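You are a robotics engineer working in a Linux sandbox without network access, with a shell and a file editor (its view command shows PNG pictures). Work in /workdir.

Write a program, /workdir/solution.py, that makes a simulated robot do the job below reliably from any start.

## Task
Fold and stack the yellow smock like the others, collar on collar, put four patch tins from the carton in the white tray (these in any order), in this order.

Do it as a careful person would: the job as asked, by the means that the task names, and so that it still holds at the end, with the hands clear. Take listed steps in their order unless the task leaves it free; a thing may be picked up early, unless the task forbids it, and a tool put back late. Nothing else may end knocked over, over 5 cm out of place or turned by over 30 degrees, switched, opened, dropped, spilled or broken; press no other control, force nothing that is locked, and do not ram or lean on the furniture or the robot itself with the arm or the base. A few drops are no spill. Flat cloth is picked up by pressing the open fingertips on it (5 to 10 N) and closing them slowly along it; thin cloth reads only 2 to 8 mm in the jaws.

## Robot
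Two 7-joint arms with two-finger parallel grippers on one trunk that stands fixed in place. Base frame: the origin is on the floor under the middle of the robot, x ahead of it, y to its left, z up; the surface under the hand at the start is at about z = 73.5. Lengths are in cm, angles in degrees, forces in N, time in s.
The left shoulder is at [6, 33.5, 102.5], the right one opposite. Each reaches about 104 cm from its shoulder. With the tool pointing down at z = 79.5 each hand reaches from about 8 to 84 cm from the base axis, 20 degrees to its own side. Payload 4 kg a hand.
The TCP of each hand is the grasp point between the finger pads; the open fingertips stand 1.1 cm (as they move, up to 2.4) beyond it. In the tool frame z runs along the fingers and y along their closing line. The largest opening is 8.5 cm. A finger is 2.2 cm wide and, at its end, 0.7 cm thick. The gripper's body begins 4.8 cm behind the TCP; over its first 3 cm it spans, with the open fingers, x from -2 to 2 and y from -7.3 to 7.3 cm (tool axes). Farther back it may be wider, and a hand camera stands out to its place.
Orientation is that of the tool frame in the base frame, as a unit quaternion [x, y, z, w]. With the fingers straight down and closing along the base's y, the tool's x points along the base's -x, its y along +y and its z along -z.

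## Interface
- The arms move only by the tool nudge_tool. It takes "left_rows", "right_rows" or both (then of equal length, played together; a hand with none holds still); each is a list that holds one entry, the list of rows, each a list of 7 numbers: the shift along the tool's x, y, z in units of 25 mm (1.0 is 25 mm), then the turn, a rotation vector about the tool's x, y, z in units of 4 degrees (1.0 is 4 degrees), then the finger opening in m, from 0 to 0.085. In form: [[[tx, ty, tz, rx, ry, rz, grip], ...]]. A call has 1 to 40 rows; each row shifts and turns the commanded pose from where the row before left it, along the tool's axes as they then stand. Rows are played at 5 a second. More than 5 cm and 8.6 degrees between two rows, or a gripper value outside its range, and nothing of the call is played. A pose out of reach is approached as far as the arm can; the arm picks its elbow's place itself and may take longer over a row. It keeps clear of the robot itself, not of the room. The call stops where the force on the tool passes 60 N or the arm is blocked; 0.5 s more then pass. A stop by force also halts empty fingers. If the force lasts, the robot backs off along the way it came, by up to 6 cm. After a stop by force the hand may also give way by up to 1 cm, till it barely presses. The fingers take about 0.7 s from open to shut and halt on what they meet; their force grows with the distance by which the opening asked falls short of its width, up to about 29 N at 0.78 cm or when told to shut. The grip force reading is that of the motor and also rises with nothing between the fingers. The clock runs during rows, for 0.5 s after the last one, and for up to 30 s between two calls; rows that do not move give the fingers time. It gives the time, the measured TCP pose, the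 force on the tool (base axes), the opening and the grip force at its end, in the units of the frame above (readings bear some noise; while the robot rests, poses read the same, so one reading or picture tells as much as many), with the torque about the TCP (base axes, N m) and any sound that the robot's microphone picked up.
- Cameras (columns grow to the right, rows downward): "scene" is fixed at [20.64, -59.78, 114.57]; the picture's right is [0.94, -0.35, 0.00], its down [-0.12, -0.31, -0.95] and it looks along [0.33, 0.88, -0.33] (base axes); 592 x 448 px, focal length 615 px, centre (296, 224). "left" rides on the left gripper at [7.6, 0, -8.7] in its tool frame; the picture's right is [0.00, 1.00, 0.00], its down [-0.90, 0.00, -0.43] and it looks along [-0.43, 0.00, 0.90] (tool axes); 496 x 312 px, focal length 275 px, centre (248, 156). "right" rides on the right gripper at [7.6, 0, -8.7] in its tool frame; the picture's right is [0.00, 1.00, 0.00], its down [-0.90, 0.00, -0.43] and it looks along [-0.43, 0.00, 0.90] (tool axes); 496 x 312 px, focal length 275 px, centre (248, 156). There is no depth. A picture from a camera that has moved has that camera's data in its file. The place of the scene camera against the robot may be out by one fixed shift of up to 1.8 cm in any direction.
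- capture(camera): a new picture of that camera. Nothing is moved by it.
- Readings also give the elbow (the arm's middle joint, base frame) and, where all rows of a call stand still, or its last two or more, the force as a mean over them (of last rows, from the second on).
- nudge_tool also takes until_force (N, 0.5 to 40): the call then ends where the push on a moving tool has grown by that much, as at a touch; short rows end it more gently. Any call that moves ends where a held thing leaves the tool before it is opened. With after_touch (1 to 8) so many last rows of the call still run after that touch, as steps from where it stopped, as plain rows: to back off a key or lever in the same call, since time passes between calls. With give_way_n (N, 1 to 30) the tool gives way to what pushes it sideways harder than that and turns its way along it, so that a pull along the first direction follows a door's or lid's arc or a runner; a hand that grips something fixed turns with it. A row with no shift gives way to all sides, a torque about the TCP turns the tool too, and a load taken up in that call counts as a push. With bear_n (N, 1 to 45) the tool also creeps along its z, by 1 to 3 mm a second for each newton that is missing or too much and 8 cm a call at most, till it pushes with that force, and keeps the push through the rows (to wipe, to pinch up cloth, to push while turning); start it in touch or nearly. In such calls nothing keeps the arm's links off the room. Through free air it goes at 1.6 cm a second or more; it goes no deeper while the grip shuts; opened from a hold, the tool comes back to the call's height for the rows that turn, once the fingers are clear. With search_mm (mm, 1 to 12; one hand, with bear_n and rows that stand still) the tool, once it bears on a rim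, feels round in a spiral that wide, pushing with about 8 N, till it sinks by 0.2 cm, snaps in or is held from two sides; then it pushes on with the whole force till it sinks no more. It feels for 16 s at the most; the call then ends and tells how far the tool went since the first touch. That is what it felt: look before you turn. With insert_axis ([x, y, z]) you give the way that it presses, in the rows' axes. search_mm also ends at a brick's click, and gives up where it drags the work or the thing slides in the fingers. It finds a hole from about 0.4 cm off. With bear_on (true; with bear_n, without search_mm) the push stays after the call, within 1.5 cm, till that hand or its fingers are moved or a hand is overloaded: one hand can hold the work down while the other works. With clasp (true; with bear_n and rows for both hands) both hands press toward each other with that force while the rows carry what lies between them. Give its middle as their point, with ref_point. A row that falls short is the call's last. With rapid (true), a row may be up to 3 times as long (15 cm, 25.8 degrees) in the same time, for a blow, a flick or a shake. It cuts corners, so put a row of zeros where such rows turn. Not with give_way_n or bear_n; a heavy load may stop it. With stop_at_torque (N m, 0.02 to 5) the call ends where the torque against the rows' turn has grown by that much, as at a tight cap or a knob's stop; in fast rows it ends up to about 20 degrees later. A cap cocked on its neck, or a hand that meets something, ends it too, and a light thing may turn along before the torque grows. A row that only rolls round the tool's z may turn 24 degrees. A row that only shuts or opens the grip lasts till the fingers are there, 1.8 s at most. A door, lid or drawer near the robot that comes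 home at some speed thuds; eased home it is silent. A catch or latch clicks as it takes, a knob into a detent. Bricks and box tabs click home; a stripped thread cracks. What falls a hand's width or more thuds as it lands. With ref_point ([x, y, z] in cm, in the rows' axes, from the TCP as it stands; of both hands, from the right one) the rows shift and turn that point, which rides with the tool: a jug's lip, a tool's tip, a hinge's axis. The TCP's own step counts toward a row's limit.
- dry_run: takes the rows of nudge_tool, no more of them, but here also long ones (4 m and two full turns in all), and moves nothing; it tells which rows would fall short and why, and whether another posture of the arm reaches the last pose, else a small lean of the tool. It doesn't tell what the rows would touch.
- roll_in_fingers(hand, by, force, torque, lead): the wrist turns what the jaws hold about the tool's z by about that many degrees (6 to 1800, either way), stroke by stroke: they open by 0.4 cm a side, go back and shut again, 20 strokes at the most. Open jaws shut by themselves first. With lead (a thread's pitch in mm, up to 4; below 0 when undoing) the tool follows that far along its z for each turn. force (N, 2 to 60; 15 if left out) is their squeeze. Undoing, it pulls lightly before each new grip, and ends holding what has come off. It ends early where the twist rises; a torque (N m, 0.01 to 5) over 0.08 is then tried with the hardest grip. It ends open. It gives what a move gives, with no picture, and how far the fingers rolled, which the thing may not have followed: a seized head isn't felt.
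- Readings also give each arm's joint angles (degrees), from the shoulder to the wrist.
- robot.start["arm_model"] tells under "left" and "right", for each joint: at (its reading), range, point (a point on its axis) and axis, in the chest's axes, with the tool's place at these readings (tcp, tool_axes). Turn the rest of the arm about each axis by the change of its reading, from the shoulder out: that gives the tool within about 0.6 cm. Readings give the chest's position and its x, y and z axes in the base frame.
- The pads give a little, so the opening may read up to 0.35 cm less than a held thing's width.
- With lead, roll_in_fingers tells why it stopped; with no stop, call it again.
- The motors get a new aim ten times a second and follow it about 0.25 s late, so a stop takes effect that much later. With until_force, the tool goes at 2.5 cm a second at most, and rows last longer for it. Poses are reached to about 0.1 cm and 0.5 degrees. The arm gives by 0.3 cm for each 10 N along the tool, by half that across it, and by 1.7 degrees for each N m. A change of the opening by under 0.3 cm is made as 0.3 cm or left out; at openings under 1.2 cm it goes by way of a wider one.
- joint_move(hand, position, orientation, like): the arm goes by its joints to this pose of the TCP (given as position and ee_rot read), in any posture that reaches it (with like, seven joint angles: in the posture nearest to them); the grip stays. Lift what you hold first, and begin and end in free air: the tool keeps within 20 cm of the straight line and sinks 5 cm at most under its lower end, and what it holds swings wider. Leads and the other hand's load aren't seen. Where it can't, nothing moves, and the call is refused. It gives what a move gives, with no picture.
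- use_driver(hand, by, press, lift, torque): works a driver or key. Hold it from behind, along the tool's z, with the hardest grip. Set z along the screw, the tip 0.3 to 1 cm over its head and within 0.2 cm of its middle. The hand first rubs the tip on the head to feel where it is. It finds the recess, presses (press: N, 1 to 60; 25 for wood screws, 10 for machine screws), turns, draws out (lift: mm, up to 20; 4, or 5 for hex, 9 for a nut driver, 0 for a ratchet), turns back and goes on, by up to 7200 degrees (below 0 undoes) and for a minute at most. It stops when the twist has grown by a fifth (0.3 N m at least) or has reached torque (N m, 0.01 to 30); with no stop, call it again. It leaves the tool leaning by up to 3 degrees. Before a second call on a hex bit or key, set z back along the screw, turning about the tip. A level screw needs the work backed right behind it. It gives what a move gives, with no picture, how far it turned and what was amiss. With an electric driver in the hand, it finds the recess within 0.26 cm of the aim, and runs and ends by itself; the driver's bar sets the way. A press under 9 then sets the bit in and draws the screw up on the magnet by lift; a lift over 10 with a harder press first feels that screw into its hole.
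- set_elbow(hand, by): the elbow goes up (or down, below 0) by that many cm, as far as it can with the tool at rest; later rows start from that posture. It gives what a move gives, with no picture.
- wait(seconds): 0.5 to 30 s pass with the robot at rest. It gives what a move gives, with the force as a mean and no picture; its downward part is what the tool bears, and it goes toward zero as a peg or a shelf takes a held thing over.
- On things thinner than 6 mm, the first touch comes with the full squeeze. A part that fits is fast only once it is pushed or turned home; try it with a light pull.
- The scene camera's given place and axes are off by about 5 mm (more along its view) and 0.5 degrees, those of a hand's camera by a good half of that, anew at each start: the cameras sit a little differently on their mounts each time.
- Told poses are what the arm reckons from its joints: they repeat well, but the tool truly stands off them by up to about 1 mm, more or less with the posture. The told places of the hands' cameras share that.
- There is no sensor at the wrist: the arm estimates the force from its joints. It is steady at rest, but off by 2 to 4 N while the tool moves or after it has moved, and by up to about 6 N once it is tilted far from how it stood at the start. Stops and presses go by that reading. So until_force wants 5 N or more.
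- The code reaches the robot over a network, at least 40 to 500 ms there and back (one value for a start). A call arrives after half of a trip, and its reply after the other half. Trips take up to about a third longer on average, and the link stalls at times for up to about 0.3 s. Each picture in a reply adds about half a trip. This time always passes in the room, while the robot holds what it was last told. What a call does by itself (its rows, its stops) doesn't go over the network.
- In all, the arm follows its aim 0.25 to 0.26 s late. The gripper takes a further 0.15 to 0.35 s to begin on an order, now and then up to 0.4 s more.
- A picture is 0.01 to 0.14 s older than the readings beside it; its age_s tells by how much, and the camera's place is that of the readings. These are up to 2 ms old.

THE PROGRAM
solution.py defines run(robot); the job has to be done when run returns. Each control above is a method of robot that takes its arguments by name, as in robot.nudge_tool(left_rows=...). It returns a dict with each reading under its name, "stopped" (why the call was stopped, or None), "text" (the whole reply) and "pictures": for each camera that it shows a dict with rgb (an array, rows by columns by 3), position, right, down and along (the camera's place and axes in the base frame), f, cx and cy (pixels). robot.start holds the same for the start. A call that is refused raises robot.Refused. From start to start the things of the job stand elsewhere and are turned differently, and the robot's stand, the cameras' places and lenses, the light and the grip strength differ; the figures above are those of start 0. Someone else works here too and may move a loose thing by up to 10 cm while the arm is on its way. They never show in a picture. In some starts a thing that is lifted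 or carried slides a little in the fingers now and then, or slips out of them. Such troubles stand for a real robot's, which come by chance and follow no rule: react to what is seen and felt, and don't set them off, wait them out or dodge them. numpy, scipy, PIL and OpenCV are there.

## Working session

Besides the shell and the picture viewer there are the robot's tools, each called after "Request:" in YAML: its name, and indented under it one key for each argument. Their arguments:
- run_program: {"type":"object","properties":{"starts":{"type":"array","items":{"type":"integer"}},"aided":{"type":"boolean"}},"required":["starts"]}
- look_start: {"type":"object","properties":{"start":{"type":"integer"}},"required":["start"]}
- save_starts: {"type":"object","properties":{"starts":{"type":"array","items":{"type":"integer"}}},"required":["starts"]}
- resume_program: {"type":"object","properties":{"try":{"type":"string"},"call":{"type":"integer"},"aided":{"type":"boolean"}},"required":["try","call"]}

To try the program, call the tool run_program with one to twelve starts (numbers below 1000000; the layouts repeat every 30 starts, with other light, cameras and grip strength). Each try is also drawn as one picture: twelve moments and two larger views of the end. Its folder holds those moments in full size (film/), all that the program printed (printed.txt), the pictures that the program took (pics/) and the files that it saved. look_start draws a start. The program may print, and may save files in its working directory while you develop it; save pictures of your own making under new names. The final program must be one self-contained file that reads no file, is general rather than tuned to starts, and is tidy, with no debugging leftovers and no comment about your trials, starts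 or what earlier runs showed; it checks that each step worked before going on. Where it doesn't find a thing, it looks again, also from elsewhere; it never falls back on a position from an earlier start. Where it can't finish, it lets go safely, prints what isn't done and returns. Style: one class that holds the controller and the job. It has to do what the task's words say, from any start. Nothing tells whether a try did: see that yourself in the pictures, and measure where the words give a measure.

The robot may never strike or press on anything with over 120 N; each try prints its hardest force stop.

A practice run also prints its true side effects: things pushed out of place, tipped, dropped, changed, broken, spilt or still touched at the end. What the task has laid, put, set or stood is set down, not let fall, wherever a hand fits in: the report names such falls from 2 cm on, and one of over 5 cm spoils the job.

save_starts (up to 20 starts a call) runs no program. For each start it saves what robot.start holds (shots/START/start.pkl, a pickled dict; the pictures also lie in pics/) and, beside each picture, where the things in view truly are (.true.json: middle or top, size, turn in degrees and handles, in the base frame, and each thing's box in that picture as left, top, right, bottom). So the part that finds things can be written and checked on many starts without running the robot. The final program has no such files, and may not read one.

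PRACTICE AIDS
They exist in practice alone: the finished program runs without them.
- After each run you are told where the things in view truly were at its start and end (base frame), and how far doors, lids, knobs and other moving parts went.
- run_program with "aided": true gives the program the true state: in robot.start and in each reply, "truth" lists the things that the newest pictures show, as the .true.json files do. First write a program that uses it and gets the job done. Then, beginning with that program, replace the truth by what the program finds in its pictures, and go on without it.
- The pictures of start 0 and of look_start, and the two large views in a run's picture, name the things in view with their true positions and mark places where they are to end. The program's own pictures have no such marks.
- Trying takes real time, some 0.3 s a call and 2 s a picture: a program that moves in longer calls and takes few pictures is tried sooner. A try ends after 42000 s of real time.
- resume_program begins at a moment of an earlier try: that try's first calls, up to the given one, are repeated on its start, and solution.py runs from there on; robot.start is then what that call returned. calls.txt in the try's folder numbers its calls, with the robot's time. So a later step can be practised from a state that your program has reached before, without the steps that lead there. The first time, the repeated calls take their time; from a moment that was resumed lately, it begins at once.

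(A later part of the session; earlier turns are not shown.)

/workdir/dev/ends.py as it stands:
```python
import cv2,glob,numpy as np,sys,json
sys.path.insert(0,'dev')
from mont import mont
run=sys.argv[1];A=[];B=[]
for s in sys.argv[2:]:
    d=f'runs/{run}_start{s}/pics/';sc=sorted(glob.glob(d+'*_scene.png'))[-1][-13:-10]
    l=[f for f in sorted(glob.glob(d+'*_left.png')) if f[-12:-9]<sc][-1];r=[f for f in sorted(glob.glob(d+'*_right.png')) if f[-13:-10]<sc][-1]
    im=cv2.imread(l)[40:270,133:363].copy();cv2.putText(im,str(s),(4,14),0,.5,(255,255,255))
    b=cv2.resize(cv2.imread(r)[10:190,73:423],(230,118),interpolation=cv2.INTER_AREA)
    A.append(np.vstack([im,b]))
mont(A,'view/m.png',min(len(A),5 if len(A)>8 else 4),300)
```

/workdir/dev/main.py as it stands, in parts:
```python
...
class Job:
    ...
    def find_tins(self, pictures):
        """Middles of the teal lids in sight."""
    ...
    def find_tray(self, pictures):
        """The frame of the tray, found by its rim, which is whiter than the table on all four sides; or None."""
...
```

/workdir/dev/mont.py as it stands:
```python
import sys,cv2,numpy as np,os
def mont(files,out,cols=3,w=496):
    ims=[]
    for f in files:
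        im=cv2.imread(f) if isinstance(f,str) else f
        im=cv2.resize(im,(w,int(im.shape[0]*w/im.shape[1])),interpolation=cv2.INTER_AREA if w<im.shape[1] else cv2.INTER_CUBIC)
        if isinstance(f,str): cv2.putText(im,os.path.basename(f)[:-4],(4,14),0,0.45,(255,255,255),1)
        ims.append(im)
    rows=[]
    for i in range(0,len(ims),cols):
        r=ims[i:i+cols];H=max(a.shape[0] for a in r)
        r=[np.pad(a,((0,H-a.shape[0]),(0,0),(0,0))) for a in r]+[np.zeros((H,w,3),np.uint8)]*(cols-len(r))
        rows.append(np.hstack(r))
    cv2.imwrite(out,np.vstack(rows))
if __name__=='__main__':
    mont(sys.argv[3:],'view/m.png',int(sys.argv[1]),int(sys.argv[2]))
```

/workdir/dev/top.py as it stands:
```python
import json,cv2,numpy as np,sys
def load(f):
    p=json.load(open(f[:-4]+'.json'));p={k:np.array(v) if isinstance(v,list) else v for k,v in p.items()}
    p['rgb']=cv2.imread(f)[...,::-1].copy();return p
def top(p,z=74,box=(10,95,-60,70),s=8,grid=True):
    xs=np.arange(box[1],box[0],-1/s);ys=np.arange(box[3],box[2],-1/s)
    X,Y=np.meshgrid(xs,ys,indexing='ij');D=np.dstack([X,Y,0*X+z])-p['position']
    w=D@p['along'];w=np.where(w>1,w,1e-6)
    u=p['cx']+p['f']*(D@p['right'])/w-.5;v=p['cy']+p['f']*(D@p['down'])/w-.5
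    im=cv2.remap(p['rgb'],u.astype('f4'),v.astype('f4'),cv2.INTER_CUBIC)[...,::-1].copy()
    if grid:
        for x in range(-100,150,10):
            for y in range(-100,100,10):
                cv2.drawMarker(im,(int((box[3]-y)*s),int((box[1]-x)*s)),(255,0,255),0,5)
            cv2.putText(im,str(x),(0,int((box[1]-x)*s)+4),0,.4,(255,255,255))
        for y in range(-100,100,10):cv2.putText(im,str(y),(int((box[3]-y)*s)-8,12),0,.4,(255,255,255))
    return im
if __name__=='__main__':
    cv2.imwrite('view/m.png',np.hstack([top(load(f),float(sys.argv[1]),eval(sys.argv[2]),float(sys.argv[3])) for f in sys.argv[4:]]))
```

Request:
run_program:
  starts: [30,38,37,54,40,34,45,47,35,48,36,55]
  aided: true

```text
start 30: the program ran to its end; ended at 290 s after 151 calls; force stops 0; side effects: none; picture: runs/011_start30/film.png
truly, at the start (base frame, cm): yellow rain smock middle [51.0, -7.1, 73.9], its own corners (two of the hem, then the upper outer ends) [[26.1, 12.6, 74.2], [24.1, -23.1, 74.7], [61.8, -34.9, 74.5], [64.9, 19.4, 74.5]], the middle of its top edge [73.3, -8.3, 73.7], 100% lying open; patch tin middle [75.4, 35.1, 75.2], turned 61.0 degrees; white tray top [65.3, 57.9, 73.9], turned -90.0 degrees; patch tin middle [64.3, 30.1, 75.2], turned 84.0 degrees; patch tin middle [72.1, 26.9, 75.2], turned 38.0 degrees; patch tin middle [67.7, 38.3, 75.2], turned 107.0 degrees; folded rain smock middle [39.2, 44.9, 79.6], turned -97.0 degrees; folded rain smock middle [40.0, 45.5, 77.5], turned -96.0 degrees; folded rain smock middle [39.0, 44.9, 75.6], turned -98.0 degrees; order tray middle [65.3, 57.9, 75.0], turned -90.0 degrees; brown work board middle [39.4, 44.9, 74.0], turned -97.0 degrees; carton middle [69.9, 32.6, 74.2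], turned 68.0 degrees
truly, at the end (base frame, cm): yellow rain smock middle [38.3, 44.8, 81.8], its own corners (two of the hem, then the upper outer ends) [[50.4, 51.6, 81.7], [49.8, 36.2, 81.7], [41.5, 49.1, 82.2], [43.4, 43.1, 81.0]], the middle of its top edge [50.6, 42.3, 80.9], 30% lying open; patch tin middle [69.1, 54.0, 75.2], turned 69.0 degrees; white tray top [65.3, 57.9, 73.9], turned -90.0 degrees; patch tin middle [61.2, 54.0, 75.2], turned 31.0 degrees; patch tin middle [67.8, 61.9, 75.2], turned 149.0 degrees; patch tin middle [61.3, 61.0, 75.2], turned 46.0 degrees; carton middle [69.9, 32.5, 74.2], turned 68.0 degrees; folded rain smock middle [39.2, 44.9, 79.6], turned -97.0 degrees; folded rain smock middle [40.0, 45.5, 77.5], turned -96.0 degrees; folded rain smock middle [38.9, 44.9, 75.6], turned -98.0 degrees; brown work board middle [39.4, 44.9, 74.0], turned -97.0 degrees; order tray middle [65.3, 57.9, 75.0], turned -90.0 degrees

start 38: the program ran to its end; ended at 320 s after 153 calls; force stops 0; side effects: none; picture: runs/011_start38/film.png
truly, at the start (base frame, cm): yellow rain smock middle [49.2, -22.0, 73.9], its own corners (two of the hem, then the upper outer ends) [[75.2, -40.1, 74.2], [75.0, -4.3, 74.7], [36.7, 5.1, 74.5], [36.9, -49.2, 74.5]], the middle of its top edge [26.8, -22.1, 73.7], 100% lying open; patch tin middle [68.2, 17.4, 75.2], turned 45.0 degrees; white tray top [69.7, 43.7, 73.9], turned -87.0 degrees; patch tin middle [72.2, 10.1, 75.2], turned -1.0 degrees; patch tin middle [75.9, 21.7, 75.2], turned 68.0 degrees; patch tin middle [79.9, 14.3, 75.2], turned 22.0 degrees; folded rain smock middle [38.3, 26.6, 79.6], turned -80.0 degrees; folded rain smock middle [38.1,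 27.6, 77.5], turned -79.0 degrees; folded rain smock middle [38.0, 26.6, 75.6], turned -81.0 degrees; brown work board middle [38.5, 26.7, 74.0], turned -80.0 degrees; carton middle [74.0, 15.9, 74.2], turned 29.0 degrees; order tray middle [69.7, 43.7, 75.0], turned -87.0 degrees
truly, at the end (base frame, cm): yellow rain smock middle [36.9, 27.1, 81.7], its own corners (two of the hem, then the upper outer ends) [[47.6, 34.0, 81.6], [48.2, 24.7, 81.6], [41.7, 29.7, 81.2], [42.8, 25.7, 81.8]], the middle of its top edge [48.8, 30.1, 81.3], 31% lying open; patch tin middle [65.9, 40.1, 75.2], turned 81.0 degrees; white tray top [69.7, 43.7, 73.9], turned -87.0 degrees; patch tin middle [73.8, 40.7, 75.2], turned 51.0 degrees; patch tin middle [71.6, 48.1, 75.2], turned 99.0 degrees; patch tin middle [65.5, 47.3, 75.2], turned 27.0 degrees; carton middle [74.1, 15.9, 74.2], turned 29.0 degrees; folded rain smock middle [38.3, 26.6, 79.6], turned -80.0 degrees; folded rain smock middle [38.1, 27.6, 77.5], turned -79.0 degrees; folded rain smock middle [38.0, 26.6, 75.6], turned -81.0 degrees; brown work board middle [38.5, 26.7, 74.0], turned -80.0 degrees

start 37: the program ran to its end; ended at 300 s after 153 calls; force stops 0; side effects: none; picture: runs/011_start37/film.png
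truly, at the start (base frame, cm): yellow rain smock middle [51.0, -16.9, 73.9], its own corners (two of the hem, then the upper outer ends) [[23.9, -0.5, 74.2], [26.2, -36.2, 74.7], [65.1, -43.2, 74.5], [61.5, 11.0, 74.5]], the middle of its top edge [73.3, -15.5, 73.7], 100% lying open; patch tin middle [78.1, 28.8, 75.2], turned 66.0 degrees; white tray top [69.9, 47.6, 73.9], turned -81.0 degrees; patch tin middle [81.8, 21.3, 75.2], turned 20.0 degrees; patch tin middle [70.2, 24.9, 75.2], turned 43.0 degrees; patch tin middle [74.0, 17.4, 75.2], turned -3.0 degrees; folded rain smock middle [38.2, 28.5, 79.6], turned -84.0 degrees; folded rain smock middle [38.1, 29.7, 77.5], turned -83.0 degrees; folded rain smock middle [37.9, 28.4, 75.6], turned -85.0 degrees; brown work board middle [38.4, 28.5, 74.0], turned -84.0 degrees; order tray middle [69.9, 47.6, 75.0], turned -81.0 degrees; carton middle [76.0, 23.1, 74.2], turned 27.0 degrees
truly, at the end (base frame, cm): yellow rain smock middle [37.4, 29.8, 82.0], its own corners (two of the hem, then the upper outer ends) [[47.5, 34.6, 81.6], [48.6, 25.3, 81.1], [41.8, 32.4, 82.8], [45.2, 30.5, 81.3]], the middle of its top edge [50.3, 30.0, 80.8], 32% lying open; patch tin middle [66.5, 43.6, 75.2], turned 82.0 degrees; white tray top [69.9, 47.6, 73.9], turned -81.0 degrees; patch tin middle [74.3, 44.6, 75.2], turned 47.0 degrees; patch tin middle [71.8, 51.9, 75.2], turned 90.0 degrees; patch tin middle [66.4, 50.3, 75.2], turned 51.0 degrees; carton middle [76.0, 23.1, 74.2], turned 27.0 degrees; folded rain smock middle [38.2, 28.5, 79.6], turned -84.0 degrees; folded rain smock middle [38.0, 29.7, 77.5], turned -83.0 degrees; folded rain smock middle [37.9, 28.4, 75.6], turned -85.0 degrees; brown work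 board middle [38.4, 28.5, 74.0], turned -84.0 degrees; order tray middle [69.9, 47.6, 75.0], turned -81.0 degrees

start 54: the program ran to its end; ended at 354 s after 152 calls; force stops 0; side effects: none; picture: runs/011_start54/film.png
truly, at the start (base frame, cm): yellow rain smock middle [54.2, -2.0, 73.9], its own corners (two of the hem, then the upper outer ends) [[79.5, -21.0, 74.2], [80.7, 14.7, 74.7], [42.7, 25.6, 74.5], [40.9, -28.7, 74.5]], the middle of its top edge [31.8, -1.2, 73.7], 100% lying open; patch tin middle [75.1, 34.6, 75.2], turned 155.0 degrees; white tray top [70.3, 59.2, 73.9], turned -93.0 degrees; patch tin middle [75.9, 26.3, 75.2], turned -159.0 degrees; patch tin middle [67.1, 25.5, 75.2], turned -136.0 degrees; patch tin middle [66.4, 33.8, 75.2], turned 178.0 degrees; folded rain smock middle [42.3, 41.0, 79.6], turned -95.0 degrees; folded rain smock middle [43.1, 41.6, 77.5], turned -95.0 degrees; folded rain smock middle [42.0, 41.0, 75.6], turned -96.0 degrees; brown work board middle [42.5, 41.0, 74.0], turned -95.0 degrees; order tray middle [70.3, 59.2, 75.0], turned -93.0 degrees; carton middle [71.1, 30.0, 74.2], turned -175.0 degrees
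truly, at the end (base frame, cm): yellow rain smock middle [41.6, 41.3, 81.9], its own corners (two of the hem, then the upper outer ends) [[55.1, 49.2, 82.2], [51.1, 36.6, 81.8], [47.8, 42.5, 81.1], [45.0, 37.5, 82.2]], the middle of its top edge [54.2, 41.9, 81.2], 31% lying open; patch tin middle [74.3, 55.7, 75.2], turned 171.0 degrees; white tray top [70.3, 59.2, 73.9], turned -93.0 degrees; patch tin middle [66.4, 56.1, 75.2], turned -155.0 degrees; patch tin middle [73.0, 63.6, 75.2], turned -91.0 degrees; patch tin middle [67.4, 63.0, 75.2], turned -126.0 degrees; carton middle [71.1, 30.1, 74.2], turned -175.0 degrees; folded rain smock middle [42.3, 41.0, 79.6], turned -95.0 degrees; folded rain smock middle [43.1, 41.6, 77.5], turned -95.0 degrees; folded rain smock middle [42.0, 41.0, 75.6], turned -96.0 degrees; brown work board middle [42.5, 41.0, 74.0], turned -95.0 degrees

start 40: the program ran to its end; ended at 349 s after 151 calls; force stops 0; side effects: none; picture: runs/011_start40/film.png
truly, at the start (base frame, cm): yellow rain smock middle [51.0, -16.9, 73.9], its own corners (two of the hem, then the upper outer ends) [[23.8, -0.8, 74.2], [26.4, -36.4, 74.7], [65.3, -43.1, 74.5], [61.3, 11.1, 74.5]], the middle of its top edge [73.3, -15.3, 73.7], 100% lying open; patch tin middle [65.3, 17.8, 75.2], turned 75.0 degrees; white tray top [70.2, 49.8, 73.9], turned -101.0 degrees; patch tin middle [69.8, 25.3, 75.2], turned 98.0 degrees; patch tin middle [77.0, 21.1, 75.2], turned 52.0 degrees; patch tin middle [72.6, 13.5, 75.2], turned 29.0 degrees; folded rain smock middle [37.6, 31.4, 79.6], turned -94.0 degrees; folded rain smock middle [38.5, 32.0, 77.5], turned -93.0 degrees; folded rain smock middle [37.4, 31.4, 75.6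], turned -95.0 degrees; brown work board middle [37.8, 31.4, 74.0], turned -94.0 degrees; order tray middle [70.2, 49.8, 75.0], turned -101.0 degrees; carton middle [71.2, 19.4, 74.2], turned 59.0 degrees
truly, at the end (base frame, cm): yellow rain smock middle [36.3, 31.8, 81.8], its own corners (two of the hem, then the upper outer ends) [[46.7, 35.2, 81.7], [45.9, 22.9, 81.6], [41.6, 32.8, 82.1], [42.2, 29.3, 81.1]], the middle of its top edge [49.0, 29.8, 80.7], 33% lying open; patch tin middle [65.6, 47.5, 75.2], turned 76.0 degrees; white tray top [70.2, 49.8, 73.9], turned -101.0 degrees; patch tin middle [74.6, 52.2, 75.2], turned 28.0 degrees; patch tin middle [68.2, 54.1, 75.2], turned 115.0 degrees; patch tin middle [72.4, 46.5, 75.2], turned 71.0 degrees; carton middle [71.2, 19.4, 74.2], turned 59.0 degrees; folded rain smock middle [37.6, 31.4, 79.6], turned -94.0 degrees; folded rain smock middle [38.5, 32.0, 77.5], turned -93.0 degrees; folded rain smock middle [37.4, 31.4, 75.6], turned -95.0 degrees; brown work board middle [37.8, 31.4, 74.0], turned -94.0 degrees

start 34: the program ran to its end; ended at 245 s after 98 calls; force stops 0; side effects: none; picture: runs/011_start34/film.png
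truly, at the start (base frame, cm): yellow rain smock middle [49.2, -12.0, 73.9], its own corners (two of the hem, then the upper outer ends) [[74.8, -30.5, 74.2], [75.4, 5.2, 74.7], [37.2, 15.3, 74.5], [36.4, -39.0, 74.5]], the middle of its top edge [26.8, -11.7, 73.7], 100% lying open; patch tin middle [73.3, 15.8, 75.2], turned 169.0 degrees; white tray top [70.1, 51.1, 73.9], turned -76.0 degrees; patch tin middle [69.2, 27.3, 75.2], turned 146.0 degrees; patch tin middle [65.4, 19.8, 75.2], turned -168.0 degrees; patch tin middle [77.1, 23.3, 75.2], turned 123.0 degrees; folded rain smock middle [38.5, 32.9, 79.6], turned -89.0 degrees; folded rain smock middle [38.7, 33.9, 77.5], turned -89.0 degrees; folded rain smock middle [38.3, 32.9, 75.6], turned -90.0 degrees; brown work board middle [38.7, 33.0, 74.0], turned -90.0 degrees; order tray middle [70.1, 51.1, 75.0], turned -76.0 degrees; carton middle [71.3, 21.5, 74.2], turned 153.0 degrees
truly, at the end (base frame, cm): yellow rain smock middle [37.6, 33.5, 81.9], its own corners (two of the hem, then the upper outer ends) [[50.4, 40.8, 82.1], [48.0, 31.7, 81.6], [44.0, 33.8, 81.3], [40.3, 28.8, 82.4]], the middle of its top edge [49.6, 35.4, 81.3], 30% lying open; patch tin middle [73.3, 15.8, 75.2], turned 169.0 degrees; white tray top [70.1, 51.1, 73.9], turned -76.0 degrees; patch tin middle [69.2, 27.3, 75.2], turned 146.0 degrees; patch tin middle [65.4, 19.8, 75.2], turned -168.0 degrees; patch tin middle [77.1, 23.3, 75.2], turned 123.0 degrees; order tray middle [70.1, 51.1, 75.0], turned -76.0 degrees; folded rain smock middle [38.5, 32.9, 79.6], turned -89.0 degrees
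Stopped because the tray or a tin is not in sight. Not done: putting four tins in the tray.

start 45: the program ran to its end; ended at 285 s after 151 calls; force stops 0; side effects: none; picture: runs/011_start45/film.png
truly, at the start (base frame, cm): yellow rain smock middle [51.0, -7.0, 73.9], its own corners (two of the hem, then the upper outer ends) [[24.7, 10.6, 74.2], [25.4, -25.1, 74.7], [63.9, -33.9, 74.5], [62.7, 20.5, 74.5]], the middle of its top edge [73.4, -6.5, 73.7], 100% lying open; patch tin middle [76.2, 22.4, 75.2], turned -34.0 degrees; white tray top [67.9, 54.8, 73.9], turned -103.0 degrees; patch tin middle [72.0, 33.8, 75.2], turned -11.0 degrees; patch tin middle [79.9, 29.9, 75.2], turned 12.0 degrees; patch tin middle [68.3, 26.3, 75.2], turned -57.0 degrees; folded rain smock middle [36.9, 38.9, 79.6], turned -97.0 degrees; folded rain smock middle [37.7, 39.5, 77.5], turned -96.0 degrees; folded rain smock middle [36.6, 39.0, 75.6], turned -98.0 degrees; brown work board middle [37.1, 39.0, 74.0], turned -97.0 degrees; order tray middle [67.9, 54.8, 75.0], turned -103.0 degrees
truly, at the end (base frame, cm): yellow rain smock middle [35.7, 40.0, 81.8], its own corners (two of the hem, then the upper outer ends) [[47.4, 44.8, 81.6], [45.8, 34.6, 81.6], [41.8, 40.6, 81.8], [41.3, 37.1, 81.1]], the middle of its top edge [48.2, 38.3, 81.0], 31% lying open; patch tin middle [70.8, 51.0, 75.2], turned -61.0 degrees; white tray top [67.9, 54.8, 73.9], turned -103.0 degrees; patch tin middle [63.3, 52.5, 75.2], turned -30.0 degrees; patch tin middle [71.2, 58.9, 75.2], turned -1.0 degrees; patch tin middle [65.8, 59.2, 75.2], turned -7.0 degrees; carton middle [74.1, 28.2, 74.2], turned -27.0 degrees; folded rain smock middle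 [36.9, 38.9, 79.6], turned -97.0 degrees; folded rain smock middle [37.7, 39.5, 77.5], turned -96.0 degrees; folded rain smock middle [36.6, 39.0, 75.6], turned -98.0 degrees; brown work board middle [37.1, 39.0, 74.0], turned -97.0 degrees; order tray middle [67.9, 54.8, 75.0], turned -103.0 degrees

start 47: the program ran to its end; ended at 339 s after 185 calls; force stops 0; side effects: none; picture: runs/011_start47/film.png
truly, at the start (base frame, cm): yellow rain smock middle [51.0, -11.9, 73.9], its own corners (two of the hem, then the upper outer ends) [[23.7, 4.1, 74.2], [26.5, -31.5, 74.7], [65.4, -38.0, 74.5], [61.1, 16.1, 74.5]], the middle of its top edge [73.3, -10.2, 73.7], 100% lying open; patch tin middle [76.7, 19.1, 75.2], turned -42.0 degrees; white tray top [66.1, 48.7, 73.9], turned -76.0 degrees; patch tin middle [75.3, 27.8, 75.2], turned -65.0 degrees; patch tin middle [68.4, 17.8, 75.2], turned -88.0 degrees; patch tin middle [67.0, 26.5, 75.2], turned -111.0 degrees; folded rain smock middle [37.9, 38.6, 79.6], turned -94.0 degrees; folded rain smock middle [38.8, 39.2, 77.5], turned -94.0 degrees; folded rain smock middle [37.6, 38.6, 75.6], turned -95.0 degrees; brown work board middle [38.1, 38.7, 74.0], turned -94.0 degrees; carton middle [71.8, 22.8, 74.2], turned -81.0 degrees; order tray middle [66.1, 48.7, 75.0], turned -76.0 degrees
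truly, at the end (base frame, cm): yellow rain smock middle [37.9, 38.9, 81.8], its own corners (two of the hem, then the upper outer ends) [[49.3, 43.3, 81.8], [48.8, 31.3, 81.7], [43.9, 40.3, 82.4], [44.4, 37.1, 81.1]], the middle of its top edge [49.9, 38.3, 81.3], 31% lying open; patch tin middle [70.6, 46.5, 75.2], turned -95.0 degrees; white tray top [66.1, 48.7, 73.9], turned -76.0 degrees; patch tin middle [63.2, 45.0, 75.2], turned -43.0 degrees; patch tin middle [68.2, 52.9, 75.2], turned -105.0 degrees; patch tin middle [63.1, 51.2, 75.2], turned 22.0 degrees; carton middle [71.9, 23.1, 74.2], turned -81.0 degrees; folded rain smock middle [37.9, 38.6, 79.6], turned -94.0 degrees; order tray middle [66.1, 48.7, 75.0], turned -76.0 degrees; folded rain smock middle [38.8, 39.2, 77.5], turned -94.0 degrees; folded rain smock middle [37.6, 38.6, 75.6], turned -95.0 degrees; brown work board middle [38.1, 38.7, 74.0], turned -94.0 degrees

start 35: the program ran to its end; ended at 334 s after 154 calls; force stops 0; side effects: none; picture: runs/011_start35/film.png
truly, at the start (base frame, cm): yellow rain smock middle [49.2, -17.1, 73.9], its own corners (two of the hem, then the upper outer ends) [[76.5, -33.1, 74.2], [73.6, 2.6, 74.7], [34.6, 9.0, 74.5], [39.1, -45.2, 74.5]], the middle of its top edge [26.9, -18.9, 73.7], 100% lying open; patch tin middle [61.6, 20.1, 75.2], turned 85.0 degrees; white tray top [66.3, 47.3, 73.9], turned -75.0 degrees; patch tin middle [72.6, 25.4, 75.2], turned 62.0 degrees; patch tin middle [69.5, 17.1, 75.2], turned 39.0 degrees; patch tin middle [64.7, 28.4, 75.2], turned 108.0 degrees; folded rain smock middle [37.4, 27.3, 79.6], turned -88.0 degrees; folded rain smock middle [37.4, 28.5, 77.5], turned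 -87.0 degrees; folded rain smock middle [37.1, 27.3, 75.6], turned -88.0 degrees; brown work board middle [37.6, 27.4, 74.0], turned -88.0 degrees; order tray middle [66.3, 47.3, 75.0], turned -75.0 degrees; carton middle [67.1, 22.7, 74.2], turned 69.0 degrees
truly, at the end (base frame, cm): yellow rain smock middle [36.5, 27.4, 81.8], its own corners (two of the hem, then the upper outer ends) [[47.5, 32.0, 82.1], [47.0, 22.6, 82.1], [43.9, 27.2, 81.5], [42.0, 25.7, 82.1]], the middle of its top edge [49.0, 29.7, 81.8], 32% lying open; patch tin middle [63.5, 43.0, 75.2], turned 97.0 degrees; white tray top [66.3, 47.3, 73.9], turned -75.0 degrees; patch tin middle [70.7, 45.1, 75.2], turned 38.0 degrees; patch tin middle [67.7, 51.9, 75.2], turned 162.0 degrees; patch tin middle [62.4, 50.1, 75.2], turned 67.0 degrees; carton middle [67.1, 22.8, 74.2], turned 69.0 degrees; folded rain smock middle [37.4, 27.3, 79.6], turned -88.0 degrees; folded rain smock middle [37.4, 28.5, 77.5], turned -87.0 degrees; folded rain smock middle [37.1, 27.3, 75.6], turned -88.0 degrees; brown work board middle [37.6, 27.4, 74.0], turned -88.0 degrees; order tray middle [66.3, 47.3, 75.0], turned -75.0 degrees

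start 48: the program ran to its end; ended at 343 s after 157 calls; force stops 0; side effects: none; picture: runs/011_start48/film.png
truly, at the start (base frame, cm): yellow rain smock middle [51.0, -21.9, 73.9], its own corners (two of the hem, then the upper outer ends) [[23.9, -5.5, 74.2], [26.2, -41.2, 74.7], [65.1, -48.3, 74.5], [61.6, 6.0, 74.5]], the middle of its top edge [73.3, -20.5, 73.7], 100% lying open; patch tin middle [76.6, 22.3, 75.2], turned 44.0 degrees; white tray top [68.1, 42.9, 73.9], turned -74.0 degrees; patch tin middle [77.3, 13.9, 75.2], turned -2.0 degrees; patch tin middle [67.9, 21.6, 75.2], turned 21.0 degrees; patch tin middle [68.5, 13.2, 75.2], turned -25.0 degrees; folded rain smock middle [39.6, 20.4, 79.6], turned -85.0 degrees; folded rain smock middle [39.5, 21.6, 77.5], turned -84.0 degrees; folded rain smock middle [39.4, 20.3, 75.6], turned -86.0 degrees; order tray middle [68.1, 42.9, 75.0], turned -74.0 degrees; brown work board middle [39.8, 20.5, 74.0], turned -85.0 degrees; carton middle [72.6, 17.8, 74.2], turned 5.0 degrees
truly, at the end (base frame, cm): yellow rain smock middle [38.9, 21.8, 82.0], its own corners (two of the hem, then the upper outer ends) [[49.2, 27.5, 81.2], [50.4, 16.5, 81.1], [43.9, 23.4, 82.8], [45.7, 22.7, 81.7]], the middle of its top edge [51.9, 21.6, 81.1], 32% lying open; patch tin middle [72.9, 40.9, 75.2], turned 49.0 degrees; white tray top [68.1, 42.9, 73.9], turned -74.0 degrees; patch tin middle [63.6, 45.1, 75.2], turned 87.0 degrees; patch tin middle [70.3, 46.7, 75.2], turned -31.0 degrees; patch tin middle [66.8, 39.0, 75.2], turned -10.0 degrees; carton middle [72.6, 17.8, 74.2], turned 5.0 degrees; folded rain smock middle [39.6, 20.4, 79.6], turned -85.0 degrees; folded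 rain smock middle [39.5, 21.6, 77.5], turned -84.0 degrees; folded rain smock middle [39.4, 20.3, 75.6], turned -86.0 degrees; brown work board middle [39.8, 20.5, 74.0], turned -85.0 degrees; order tray middle [68.1, 42.9, 75.0], turned -74.0 degrees
The smock is on the pile, but not neatly: an edge is 3.1 cm out.

start 36: the program ran to its end; ended at 308 s after 154 calls; force stops 0; side effects: none; picture: runs/011_start36/film.png
truly, at the start (base frame, cm): yellow rain smock middle [49.2, -17.0, 73.9], its own corners (two of the hem, then the upper outer ends) [[75.2, -35.1, 74.2], [75.0, 0.7, 74.7], [36.7, 10.1, 74.5], [36.9, -44.3, 74.5]], the middle of its top edge [26.8, -17.1, 73.7], 100% lying open; patch tin middle [75.2, 18.4, 75.2], turned -5.0 degrees; white tray top [68.9, 49.9, 73.9], turned -108.0 degrees; patch tin middle [74.9, 26.8, 75.2], turned 41.0 degrees; patch tin middle [66.1, 26.5, 75.2], turned 18.0 degrees; patch tin middle [66.4, 18.1, 75.2], turned -28.0 degrees; folded rain smock middle [40.1, 25.1, 79.6], turned -90.0 degrees; folded rain smock middle [40.3, 26.1, 77.5], turned -89.0 degrees; folded rain smock middle [39.9, 25.1, 75.6], turned -91.0 degrees; brown work board middle [40.3, 25.2, 74.0], turned -90.0 degrees; order tray middle [68.9, 49.9, 75.0], turned -108.0 degrees; carton middle [70.7, 22.5, 74.2], turned 2.0 degrees
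truly, at the end (base frame, cm): yellow rain smock middle [39.4, 24.2, 81.9], its own corners (two of the hem, then the upper outer ends) [[48.8, 25.8, 81.0], [48.9, 19.8, 81.1], [47.0, 20.9, 81.8], [45.4, 23.4, 82.0]], the middle of its top edge [53.0, 25.9, 80.8], 33% lying open; patch tin middle [71.8, 45.7, 75.2], turned 20.0 degrees; white tray top [68.9, 49.9, 73.9], turned -108.0 degrees; patch tin middle [64.4, 48.1, 75.2], turned 52.0 degrees; patch tin middle [72.9, 53.6, 75.2], turned 52.0 degrees; patch tin middle [67.4, 54.0, 75.2], turned 33.0 degrees; carton middle [70.7, 22.5, 74.2], turned 2.0 degrees; folded rain smock middle [40.1, 25.1, 79.6], turned -90.0 degrees; folded rain smock middle [40.3, 26.1, 77.5], turned -89.0 degrees; folded rain smock middle [39.8, 25.1, 75.6], turned -91.0 degrees; brown work board middle [40.3, 25.2, 74.0], turned -90.0 degrees; order tray middle [68.9, 49.9, 75.0], turned -108.0 degrees

start 55: the program ran to its end; ended at 317 s after 153 calls; force stops 0; side effects: none; picture: runs/011_start55/film.png
truly, at the start (base frame, cm): yellow rain smock middle [51.0, -12.0, 73.9], its own corners (two of the hem, then the upper outer ends) [[25.2, 6.4, 74.2], [24.9, -29.4, 74.7], [63.2, -39.3, 74.5], [63.5, 15.1, 74.5]], the middle of its top edge [73.4, -12.2, 73.7], 100% lying open; patch tin middle [71.3, 29.6, 75.2], turned -138.0 degrees; white tray top [64.5, 50.3, 73.9], turned -100.0 degrees; patch tin middle [79.3, 27.0, 75.2], turned -92.0 degrees; patch tin middle [76.7, 18.6, 75.2], turned -69.0 degrees; patch tin middle [68.7, 21.2, 75.2], turned -115.0 degrees; folded rain smock middle [37.0, 25.8, 79.6], turned -83.0 degrees; folded rain smock middle [36.8, 27.0, 77.5], turned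 -83.0 degrees; folded rain smock middle [36.7, 25.8, 75.6], turned -84.0 degrees; brown work board middle [37.2, 25.9, 74.0], turned -83.0 degrees; order tray middle [64.5, 50.3, 75.0], turned -100.0 degrees; carton middle [74.0, 24.1, 74.2], turned -108.0 degrees
truly, at the end (base frame, cm): yellow rain smock middle [36.2, 26.3, 81.8], its own corners (two of the hem, then the upper outer ends) [[46.0, 33.0, 81.6], [48.3, 21.4, 81.5], [40.6, 29.7, 81.8], [42.6, 25.6, 81.2]], the middle of its top edge [49.2, 26.9, 81.2], 32% lying open; patch tin middle [60.0, 47.9, 75.2], turned -178.0 degrees; white tray top [64.5, 50.3, 73.9], turned -100.0 degrees; patch tin middle [67.7, 46.6, 75.2], turned -141.0 degrees; patch tin middle [67.8, 54.7, 75.2], turned -47.0 degrees; patch tin middle [61.3, 54.6, 75.2], turned -61.0 degrees; carton middle [74.0, 24.1, 74.2], turned -108.0 degrees; folded rain smock middle [36.9, 25.8, 79.6], turned -83.0 degrees; folded rain smock middle [36.8, 27.0, 77.5], turned -83.0 degrees; folded rain smock middle [36.7, 25.8, 75.6], turned -84.0 degrees; brown work board middle [37.2, 25.9, 74.0], turned -83.0 degrees; order tray middle [64.5, 50.3, 75.0], turned -100.0 degrees
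```

```bash
cd /workdir; for s in 30 38 55 37 54 40 34 45 47 35 48 36; do echo "== $s"; grep -h NOTE runs/011_start$s/log.txt | grep -v "tray\|rim\|down\|agree\|NOTE pile" | sed 's/NOTE //; s/, /,/g' | cut -c1-230; done; grep -h "agree" runs/011_*/log.txt | cut -d' ' -f3 | tr '\n' ' '
```

```text
== 30
layout 0 {}
fold 1 8.4 d 6.5 [[-18.2,9.2],[-18.4,8.8],[-27.1,8.7]] fit 0.12 [-0.  -0.2] TRUE ([[0.5,0.4],[0.2,-17.8],[38.3,-27.7],[37.9,-8.0],[48.3,-0.7]],76.1)
fold -1 10.5 d 2.0 [[-10.3,10.9],[-10.0,11.2],[-9.9,11.5]] fit 0.23 [-0.  -0.1] TRUE ([[1.5,3.0],[0.3,-5.2],[37.7,6.1],[40.1,-2.8],[48.3,-0.6]],76.5)
held [0.72,0.72]
packet u -0.5 25.5 v [[-11.3,10.5],[-11.4,11.3],[-11.8,12.5]] max -12.0 12.7 off 1.6 TRUE ([[22.5,8.2],[23.6,-7.2],[14.0,4.8],[16.5,-1.0],[23.7,-1.0]],84.8)
== 38
layout 8 {}
SHORT 65.1 None left hand out of reach,approached as far as the arm can: row 11 (row 11: the arm would meet the other arm; short by 0.5 cm and 0.0 degrees)
fold -1 8.4 d 4 [[-8.1,18.2],[-7.6,18.1],[-7.6,26.5]] fit 0.15 [ 0.8 -1.1] TRUE ([[-0.2,18.5],[-0.3,-1.2],[38.2,10.5],[37.7,27.1],[47.6,0.4]],76.3)
fold 1 10.5 d 4.4 [[-10.2,10.6],[-10.7,10.3],[-11.9,10.5]] fit 0.16 [ 0.1 -0.1] TRUE ([[0.2,3.9],[0.2,-4.1],[39.9,2.2],[38.3,-4.8],[47.6,0.6]],76.2)
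held [0.64,0.72]
packet u -0.8 24.7 v [[-11.1,11.5],[-11.3,12.1],[-11.7,13.0]] max -11.8 13.2 off 2.0 TRUE ([[23.0,5.3],[22.0,-4.0],[16.4,2.1],[16.8,-2.0],[23.5,1.2]],84.0)
== 55
layout 1 None
fold 1 8.4 d 6.5 [[-17.9,8.6],[-18.0,8.5],[-26.2,8.2]] fit 0.18 [ 0.2 -0.5] TRUE ([[0.7,-0.3],[0.8,-17.7],[38.1,-27.3],[35.4,-8.1],[48.5,-0.7]],76.3)
fold -1 10.5 d 2.8 [[-10.0,11.2],[-9.7,11.8],[-9.6,12.0]] fit 0.11 [0.5 0. ] TRUE ([[1.6,3.8],[0.9,-4.1],[39.1,5.5],[39.5,-2.2],[48.5,0.1]],76.5)
held [0.68,0.72]
packet u -1.0 25.7 v [[-11.0,11.2],[-11.2,11.6],[-11.7,12.6]] max -11.9 12.8 off 1.7 TRUE ([[22.0,5.8],[22.9,-6.0],[16.3,3.2],[17.8,-1.1],[24.5,-0.6]],84.3)
== 37
layout 7 {'FORCE': 16,'INSET': 3.5}
fold 1 8.4 d 6.5 [[-17.8,9.1],[-18.2,8.6],[-26.6,8.2]] fit 0.13 [ 0.2 -0.5] TRUE ([[0.2,0.8],[0.1,-17.5],[38.3,-27.5],[37.8,-8.9],[48.2,-0.6]],76.0)
fold -1 10.5 d 2.5 [[-10.4,9.8],[-10.0,10.6],[-9.9,11.2]] fit 0.21 [0.4 0.4] TRUE ([[1.7,1.5],[1.0,-4.2],[38.3,5.4],[39.4,-3.5],[48.3,-0.3]],76.6)
held [0.78,0.59]
packet u -0.5 26.0 v [[-11.1,10.5],[-11.3,11.8],[-11.3,13.4]] max -11.5 13.9 off 2.8 TRUE ([[21.9,5.1],[22.0,-4.3],[16.0,3.5],[19.2,1.3],[24.2,0.2]],84.8)
== 54
layout 24 {'FORCE': 16,'INSET': 3.5}
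fold -1 8.4 d 4 [[-8.4,18.3],[-8.3,18.2],[-8.4,27.0]] fit 0.14 [-0.2 -0.5] TRUE ([[0.3,18.1],[0.7,-0.2],[37.6,9.4],[38.0,27.1],[48.3,0.4]],76.3)
fold 1 10.5 d 3.0 [[-9.1,11.3],[-10.5,10.6],[-12.1,10.3]] fit 0.18 [ 0.5 -1.7] TRUE ([[0.1,6.2],[2.3,-0.4],[40.5,1.7],[37.6,-5.8],[48.3,0.2]],76.1)
held [0.71,0.83]
packet u -0.5 25.5 v [[-11.1,10.8],[-11.2,11.4],[-11.5,12.1]] max -11.6 12.3 off 1.2 TRUE ([[24.0,9.0],[21.1,-3.9],[17.3,1.7],[14.9,-3.6],[23.7,1.6]],84.6)
== 40
layout 7 {'FORCE': 16,'INSET': 3.5}
fold 1 8.4 d 6.5 [[-18.5,9.6],[-17.8,9.3],[-26.3,8.3]] fit 0.41 [ 0.4 -2. ] TRUE ([[0.8,1.3],[1.3,-16.6],[37.5,-27.0],[36.7,-9.3],[48.7,-0.5]],76.0)
fold -1 10.5 d 1.5 [[-11.3,10.5],[-10.8,11.3],[-10.5,11.3]] fit 0.23 [0.8 1.1] TRUE ([[1.6,3.3],[1.1,-5.8],[38.5,4.8],[39.3,-4.0],[48.5,0.2]],76.4)
held [0.65,0.65]
packet u -1.4 24.7 v [[-11.1,12.0],[-11.8,11.5],[-12.6,12.1]] max -12.8 12.3 off 1.7 TRUE ([[21.4,4.2],[21.4,-8.2],[16.5,1.4],[17.3,-2.0],[24.0,-1.1]],84.3)
== 34
layout 4 {'SLACK': 3}
fold -1 8.4 d 4 [[-8.4,18.1],[-8.4,18.1],[-8.9,26.8]] fit 0.14 [ 0.5 -1.1] TRUE ([[-0.1,18.0],[0.7,0.4],[37.6,5.3],[37.6,27.1],[47.9,0.6]],76.2)
fold 1 10.5 d 2.8 [[-10.3,10.5],[-11.0,9.9],[-11.9,9.8]] fit 0.17 [ 0.5 -0.5] TRUE ([[-0.0,4.6],[1.2,-2.5],[38.1,1.0],[37.0,-6.3],[47.9,0.3]],76.1)
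held [0.72,0.64]
packet u -0.6 24.6 v [[-11.1,11.3],[-11.2,11.3],[-11.6,11.9]] max -11.6 11.9 off 0.9 TRUE ([[24.4,6.9],[21.8,-2.2],[17.9,-0.0],[14.1,-5.0],[23.5,1.5]],84.4)
== 45
layout 20 None
fold 1 8.4 d 6.5 [[-17.8,8.5],[-17.9,8.2],[-26.3,7.8]] fit 0.15 [-0.1 -0.8] TRUE ([[-0.6,1.1],[-0.3,-17.5],[37.8,-27.0],[37.1,-10.0],[47.7,-0.0]],75.7)
fold -1 10.5 d 3.4 [[-10.9,10.4],[-10.6,10.5],[-10.6,10.7]] fit 0.19 [-0.1  0.2] TRUE ([[0.0,4.4],[0.2,-4.9],[39.6,3.0],[38.6,-4.5],[47.7,0.1]],76.9)
held [0.73,0.76]
packet u -0.8 24.9 v [[-11.1,11.5],[-11.1,12.1],[-11.7,12.9]] max -11.8 13.1 off 2.1 TRUE ([[21.9,6.6],[21.5,-3.7],[16.9,1.8],[16.8,-1.8],[23.5,0.2]],84.5)
== 47
layout 1 None
fold 1 8.3 d 6.5 [[-18.5,9.9],[-18.0,9.3],[-26.4,8.2]] fit 0.39 [ 0.4 -2.3] TRUE ([[0.2,1.7],[0.7,-16.5],[36.9,-26.9],[35.0,-9.1],[48.0,-0.4]],75.9)
fold -1 10.4 d 1.3 [[-10.8,11.3],[-10.0,11.3],[-10.3,11.1]] fit 0.17 [ 0.1 -0.2] TRUE ([[0.8,4.4],[0.6,-5.8],[38.3,5.5],[39.3,-4.0],[47.9,0.0]],76.4)
held [0.73,0.73]
packet u 0.1 25.7 v [[-11.1,11.2],[-11.2,11.5],[-12.1,12.8]] max -12.3 13.2 off 2.2 TRUE ([[22.8,5.1],[23.1,-6.9],[17.6,1.7],[18.3,-1.4],[23.7,0.2]],84.0)
SHORT 214.3 stopped in row 6 (left hand): the held thing left the tool; the commanded pose is now the measured one
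== 35
layout 21 None
fold -1 8.4 d 4 [[-7.2,17.5],[-7.5,18.1],[-8.0,26.3]] fit 0.22 [ 0.1 -1.9] TRUE ([[0.2,16.4],[0.2,1.1],[38.8,9.9],[37.8,26.8],[47.9,-0.0]],76.0)
fold 1 10.5 d 4.7 [[-10.3,9.2],[-11.3,9.4],[-12.8,10.1]] fit 0.15 [-0.2  1.5] TRUE ([[0.6,2.3],[1.6,-2.9],[41.4,0.3],[38.9,-5.5],[48.0,-0.1]],76.1)
held [0.69,0.76]
packet u -0.9 25.5 v [[-11.2,11.1],[-11.8,12.0],[-12.4,12.9]] max -12.5 13.1 off 2.0 TRUE ([[22.6,3.9],[21.6,-5.4],[18.7,-0.7],[16.8,-2.1],[23.9,1.6]],83.8)
== 48
layout 12 None
fold 1 8.4 d 6.5 [[-18.0,8.1],[-18.3,8.6],[-26.5,8.4]] fit 0.16 [ 0.5 -0. ] TRUE ([[0.9,-0.9],[0.5,-17.1],[38.4,-27.2],[35.4,-8.7],[48.2,-0.1]],76.4)
fold -1 10.5 d 2.9 [[-10.7,9.4],[-10.5,11.1],[-10.6,11.6]] fit 0.29 [0.7 0.4] TRUE ([[2.6,-0.1],[1.1,-4.0],[39.4,3.7],[38.9,-3.0],[48.3,-0.2]],77.1)
held [0.65,0.6]
packet u -0.2 25.9 v [[-11.1,11.7],[-11.1,12.3],[-11.6,13.8]] max -11.7 14.2 off 3.1 TRUE ([[22.1,6.0],[22.4,-5.0],[16.5,2.4],[18.2,1.5],[24.3,-0.1]],85.1)
== 36
layout 23 None
fold -1 8.3 d 4 [[-5.9,16.0],[-7.1,19.0],[-7.8,26.2]] fit 0.68 [ 0.1 -3.2] TRUE ([[4.8,9.7],[2.2,3.8],[38.2,9.4],[38.1,26.9],[47.9,0.1]],76.9)
fold 1 10.4 d 5.5 [[-10.6,9.0],[-12.4,9.5],[-13.5,10.3]] fit 0.29 [0.3 1.5] TRUE ([[2.5,0.4],[4.2,-2.4],[41.3,-1.4],[39.3,-4.1],[48.1,0.1]],77.5)
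held [0.53,0.69]
packet u -0.2 26.0 v [[-11.8,11.2],[-12.8,11.8],[-14.0,12.5]] max -14.0 12.8 off 2.9 TRUE ([[20.8,0.6],[20.9,-5.4],[19.0,-4.4],[17.4,-1.9],[25.0,0.7]],84.8)
1.0 0.99 1.0 1.0 1.0 0.99 1.0 1.0 0.99 1.0 1.0 1.0 1.0 0.99 1.0 1.0 1.0 0.99 1.0 1.0 1.0 1.0 0.99 0.99 1.0 0.98 1.0 1.0 0.99 0.99 1.0 1.0 1.0 1.0 0.99 1.0 
```

```bash
cd /workdir; sed -i 's/\[40:270,133:363\]/[15:265,123:373]/; s/(230,118)/(250,128)/' dev/ends.py; python3 dev/ends.py 011 30 38 55 37 54 40 34 45 47 35 48 36
```

```text
(no output)
```

View /workdir/view/m.png

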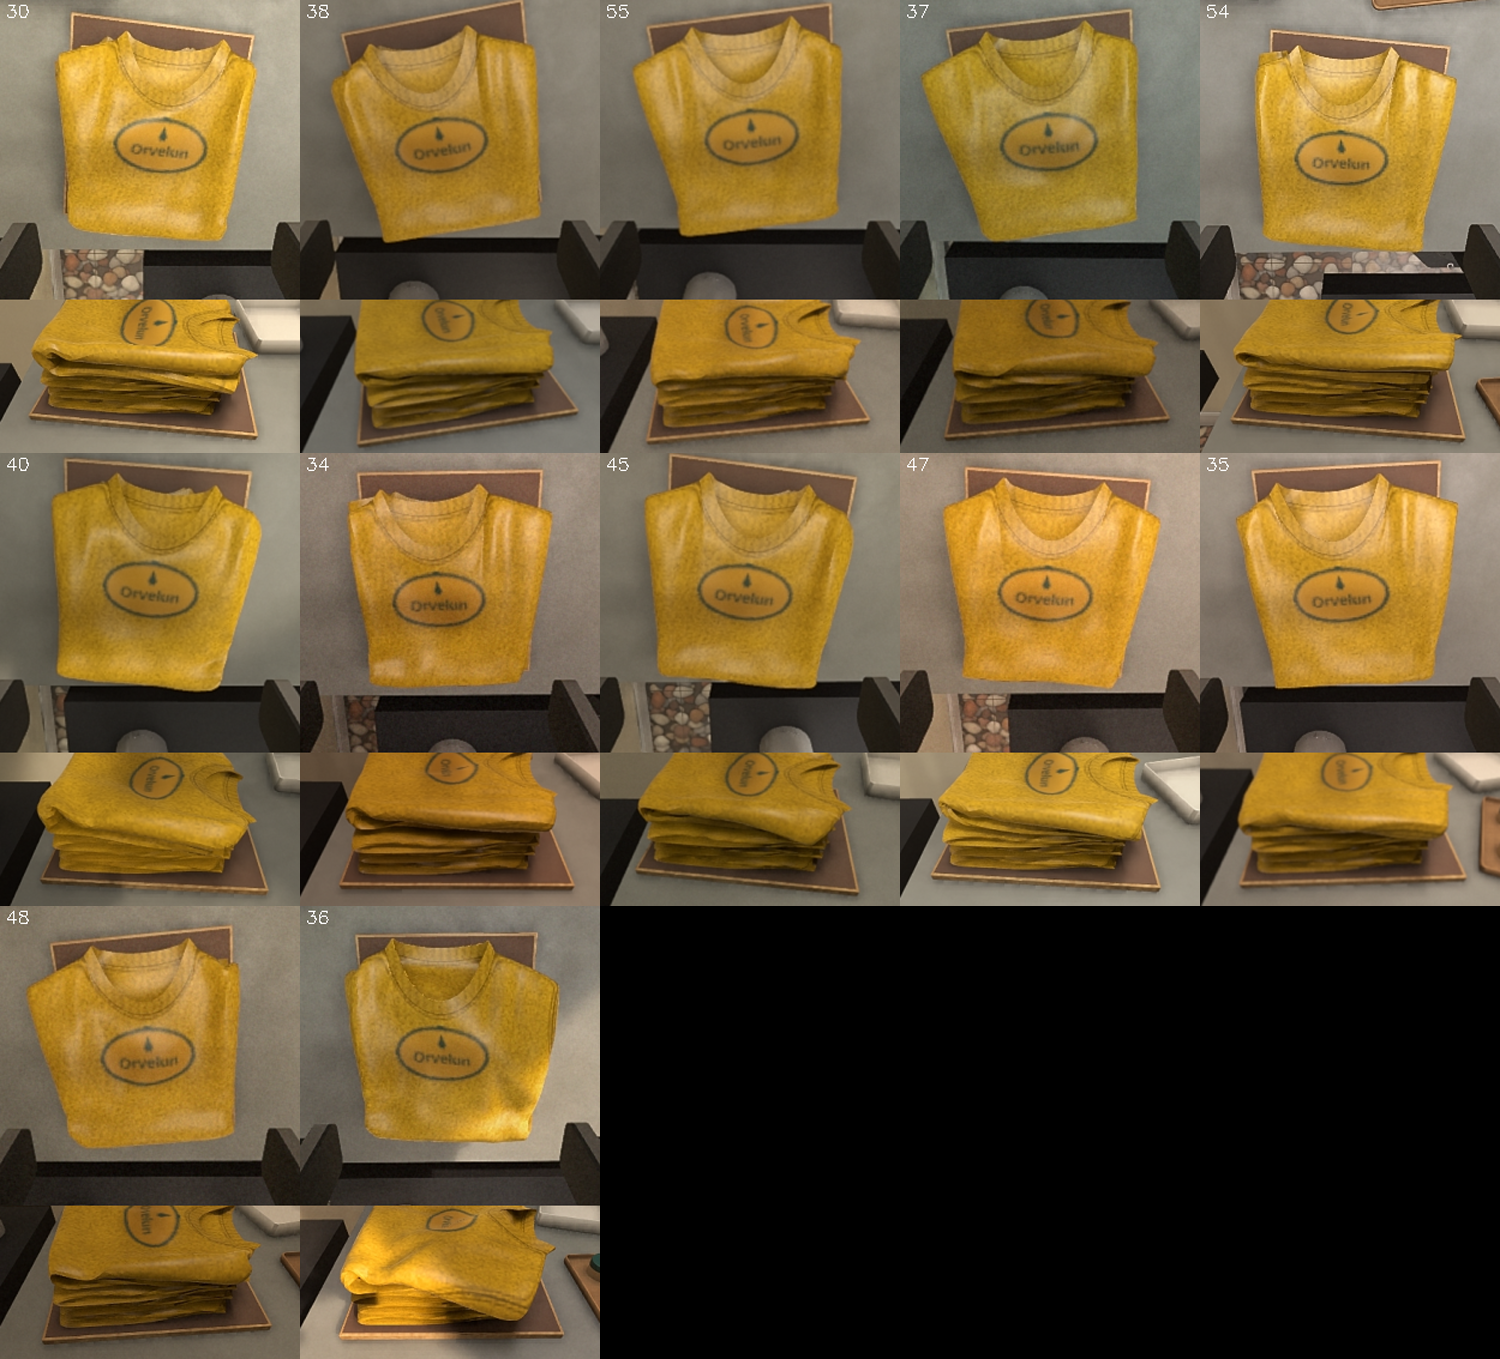

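```bash
cd /workdir; grep -h "NOTE \(rim\|down\|tray\|SHORT\)" runs/011_start47/log.txt | cut -c1-120; grep -h "NOTE rim" runs/011_*/log.txt | cut -d' ' -f3- | tr -d '[] ' | tr '\n' ' '; echo; grep -h "NOTE down" runs/011_*/log.txt | cut -d' ' -f3- | tr '\n' ';'; cat > /tmp/v.py <<'P'
import sys,glob,time;sys.path[:0]=['/workdir/dev']
import main as S,pickle,numpy as np,cv2
from top import load
from mont import mont
class R: start=pickle.load(open(f'shots/4/start.pkl','rb'))
j=S.Job(R)
F=sorted(glob.glob('runs/011_start34/pics/*left.png'))[-7:]
P=[load(f) for f in F]
for n in (2,4,7): print(len(j.find_tins(P[:n])), j.find_tray(P[:n]))
mont(F[:3],'view/m.png',3,496)
P
python3 /tmp/v.py
```

```text
NOTE tray [66.4 48.7] 104 4 4
NOTE rim [[nan, nan, nan, 0.49]]
NOTE down 0.08 5.0
NOTE tray [66.4 48.7] 104 4 3
NOTE SHORT 214.3 stopped in row 6 (left hand): the held thing left the tool; the commanded pose is now the measured one
NOTE tray [66.5 48.7] 104 4 3
NOTE tray [66.4 48.7] 104 4 3
NOTE tray [66.4 48.7] 104 4 3
NOTE rim [[0.48, 0.48, -0.12, nan]]
NOTE down 0.5 5.29
NOTE tray [66.5 48.7] 104 4 2
NOTE rim [[nan, 0.49, nan, 0.5]]
NOTE down 0.08 4.97
NOTE tray [66.5 48.7] 104 4 1
NOTE rim [[0.42, nan, nan, 0.5]]
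NOTE down 0.04 4.97
NOTE tray [66.5 48.7] 104 4 0
nan,nan,nan,0.47 0.45,0.42,-0.08,nan 0.43,nan,nan,0.26 0.35,0.4,-0.19,nan 0.26,0.5,-0.12,nan nan,nan,nan,0.49 0.46,nan,nan,0.37 0.44,0.49,0.29,nan nan,nan,nan,0.48 -0.0,0.49,-0.07,nan 0.5,nan,nan,nan 0.47,nan,nan,0.44 0.42,0.47,-0.25,nan nan,nan,nan,0.49 0.42,nan,nan,0.42 0.33,nan,0.34,0.49 0.46,0.39,-0.14,nan nan,nan,nan,0.48 0.43,nan,nan,0.36 0.43,0.38,-0.1,nan 0.48,0.45,-0.21,nan nan,0.47,nan,0.49 0.48,nan,0.39,0.5 0.5,nan,nan,0.5 nan,nan,nan,0.46 0.43,0.49,-0.14,nan 0.49,nan,nan,0.39 0.44,nan,0.31,0.5 nan,nan,nan,0.49 0.48,0.48,-0.12,nan nan,0.49,nan,0.5 0.42,nan,nan,0.5 nan,nan,nan,0.48 0.49,0.5,-0.1,nan nan,0.5,nan,0.5 nan,0.49,nan,0.5 nan,nan,nan,0.46 0.45,0.41,-0.15,nan 0.47,nan,nan,nan 0.47,0.38,0.18,nan 0.2,0.46,-0.12,nan nan,nan,nan,0.48 0.48,nan,nan,nan 0.44,0.3,-0.01,nan 
0.06 5.0;0.1 5.0;0.14 5.0;0.22 4.97;0.16 4.99;0.11 4.92;0.16 4.92;0.11 4.99;0.07 5.02;0.06 4.95;0.06 4.95;0.07 4.95;0.07 4.96;0.12 4.99;0.15 4.96;0.58 4.93;0.15 4.91;0.31 4.97;0.16 5.01;0.18 5.01;0.1 5.02;0.15 4.98;0.14 5.02;0.13 4.9;0.1 4.97;0.09 4.91;0.28 4.97;0.13 4.97;0.08 5.0;0.5 5.29;0.08 4.97;0.04 4.97;0.19 4.99;0.08 4.96;0.21 4.92;0.1 4.96;0.23 4.91;0.09 5.0;0.1 4.91;0.07 5.0;0.11 5.0;0.44 4.92;0.15 5.0;0.06 5.0;3 <main.Frame object at 0x7fde5f609df0>
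3 <main.Frame object at 0x7fde5f60a030>
3 <main.Frame object at 0x7fde5f60a030>
```

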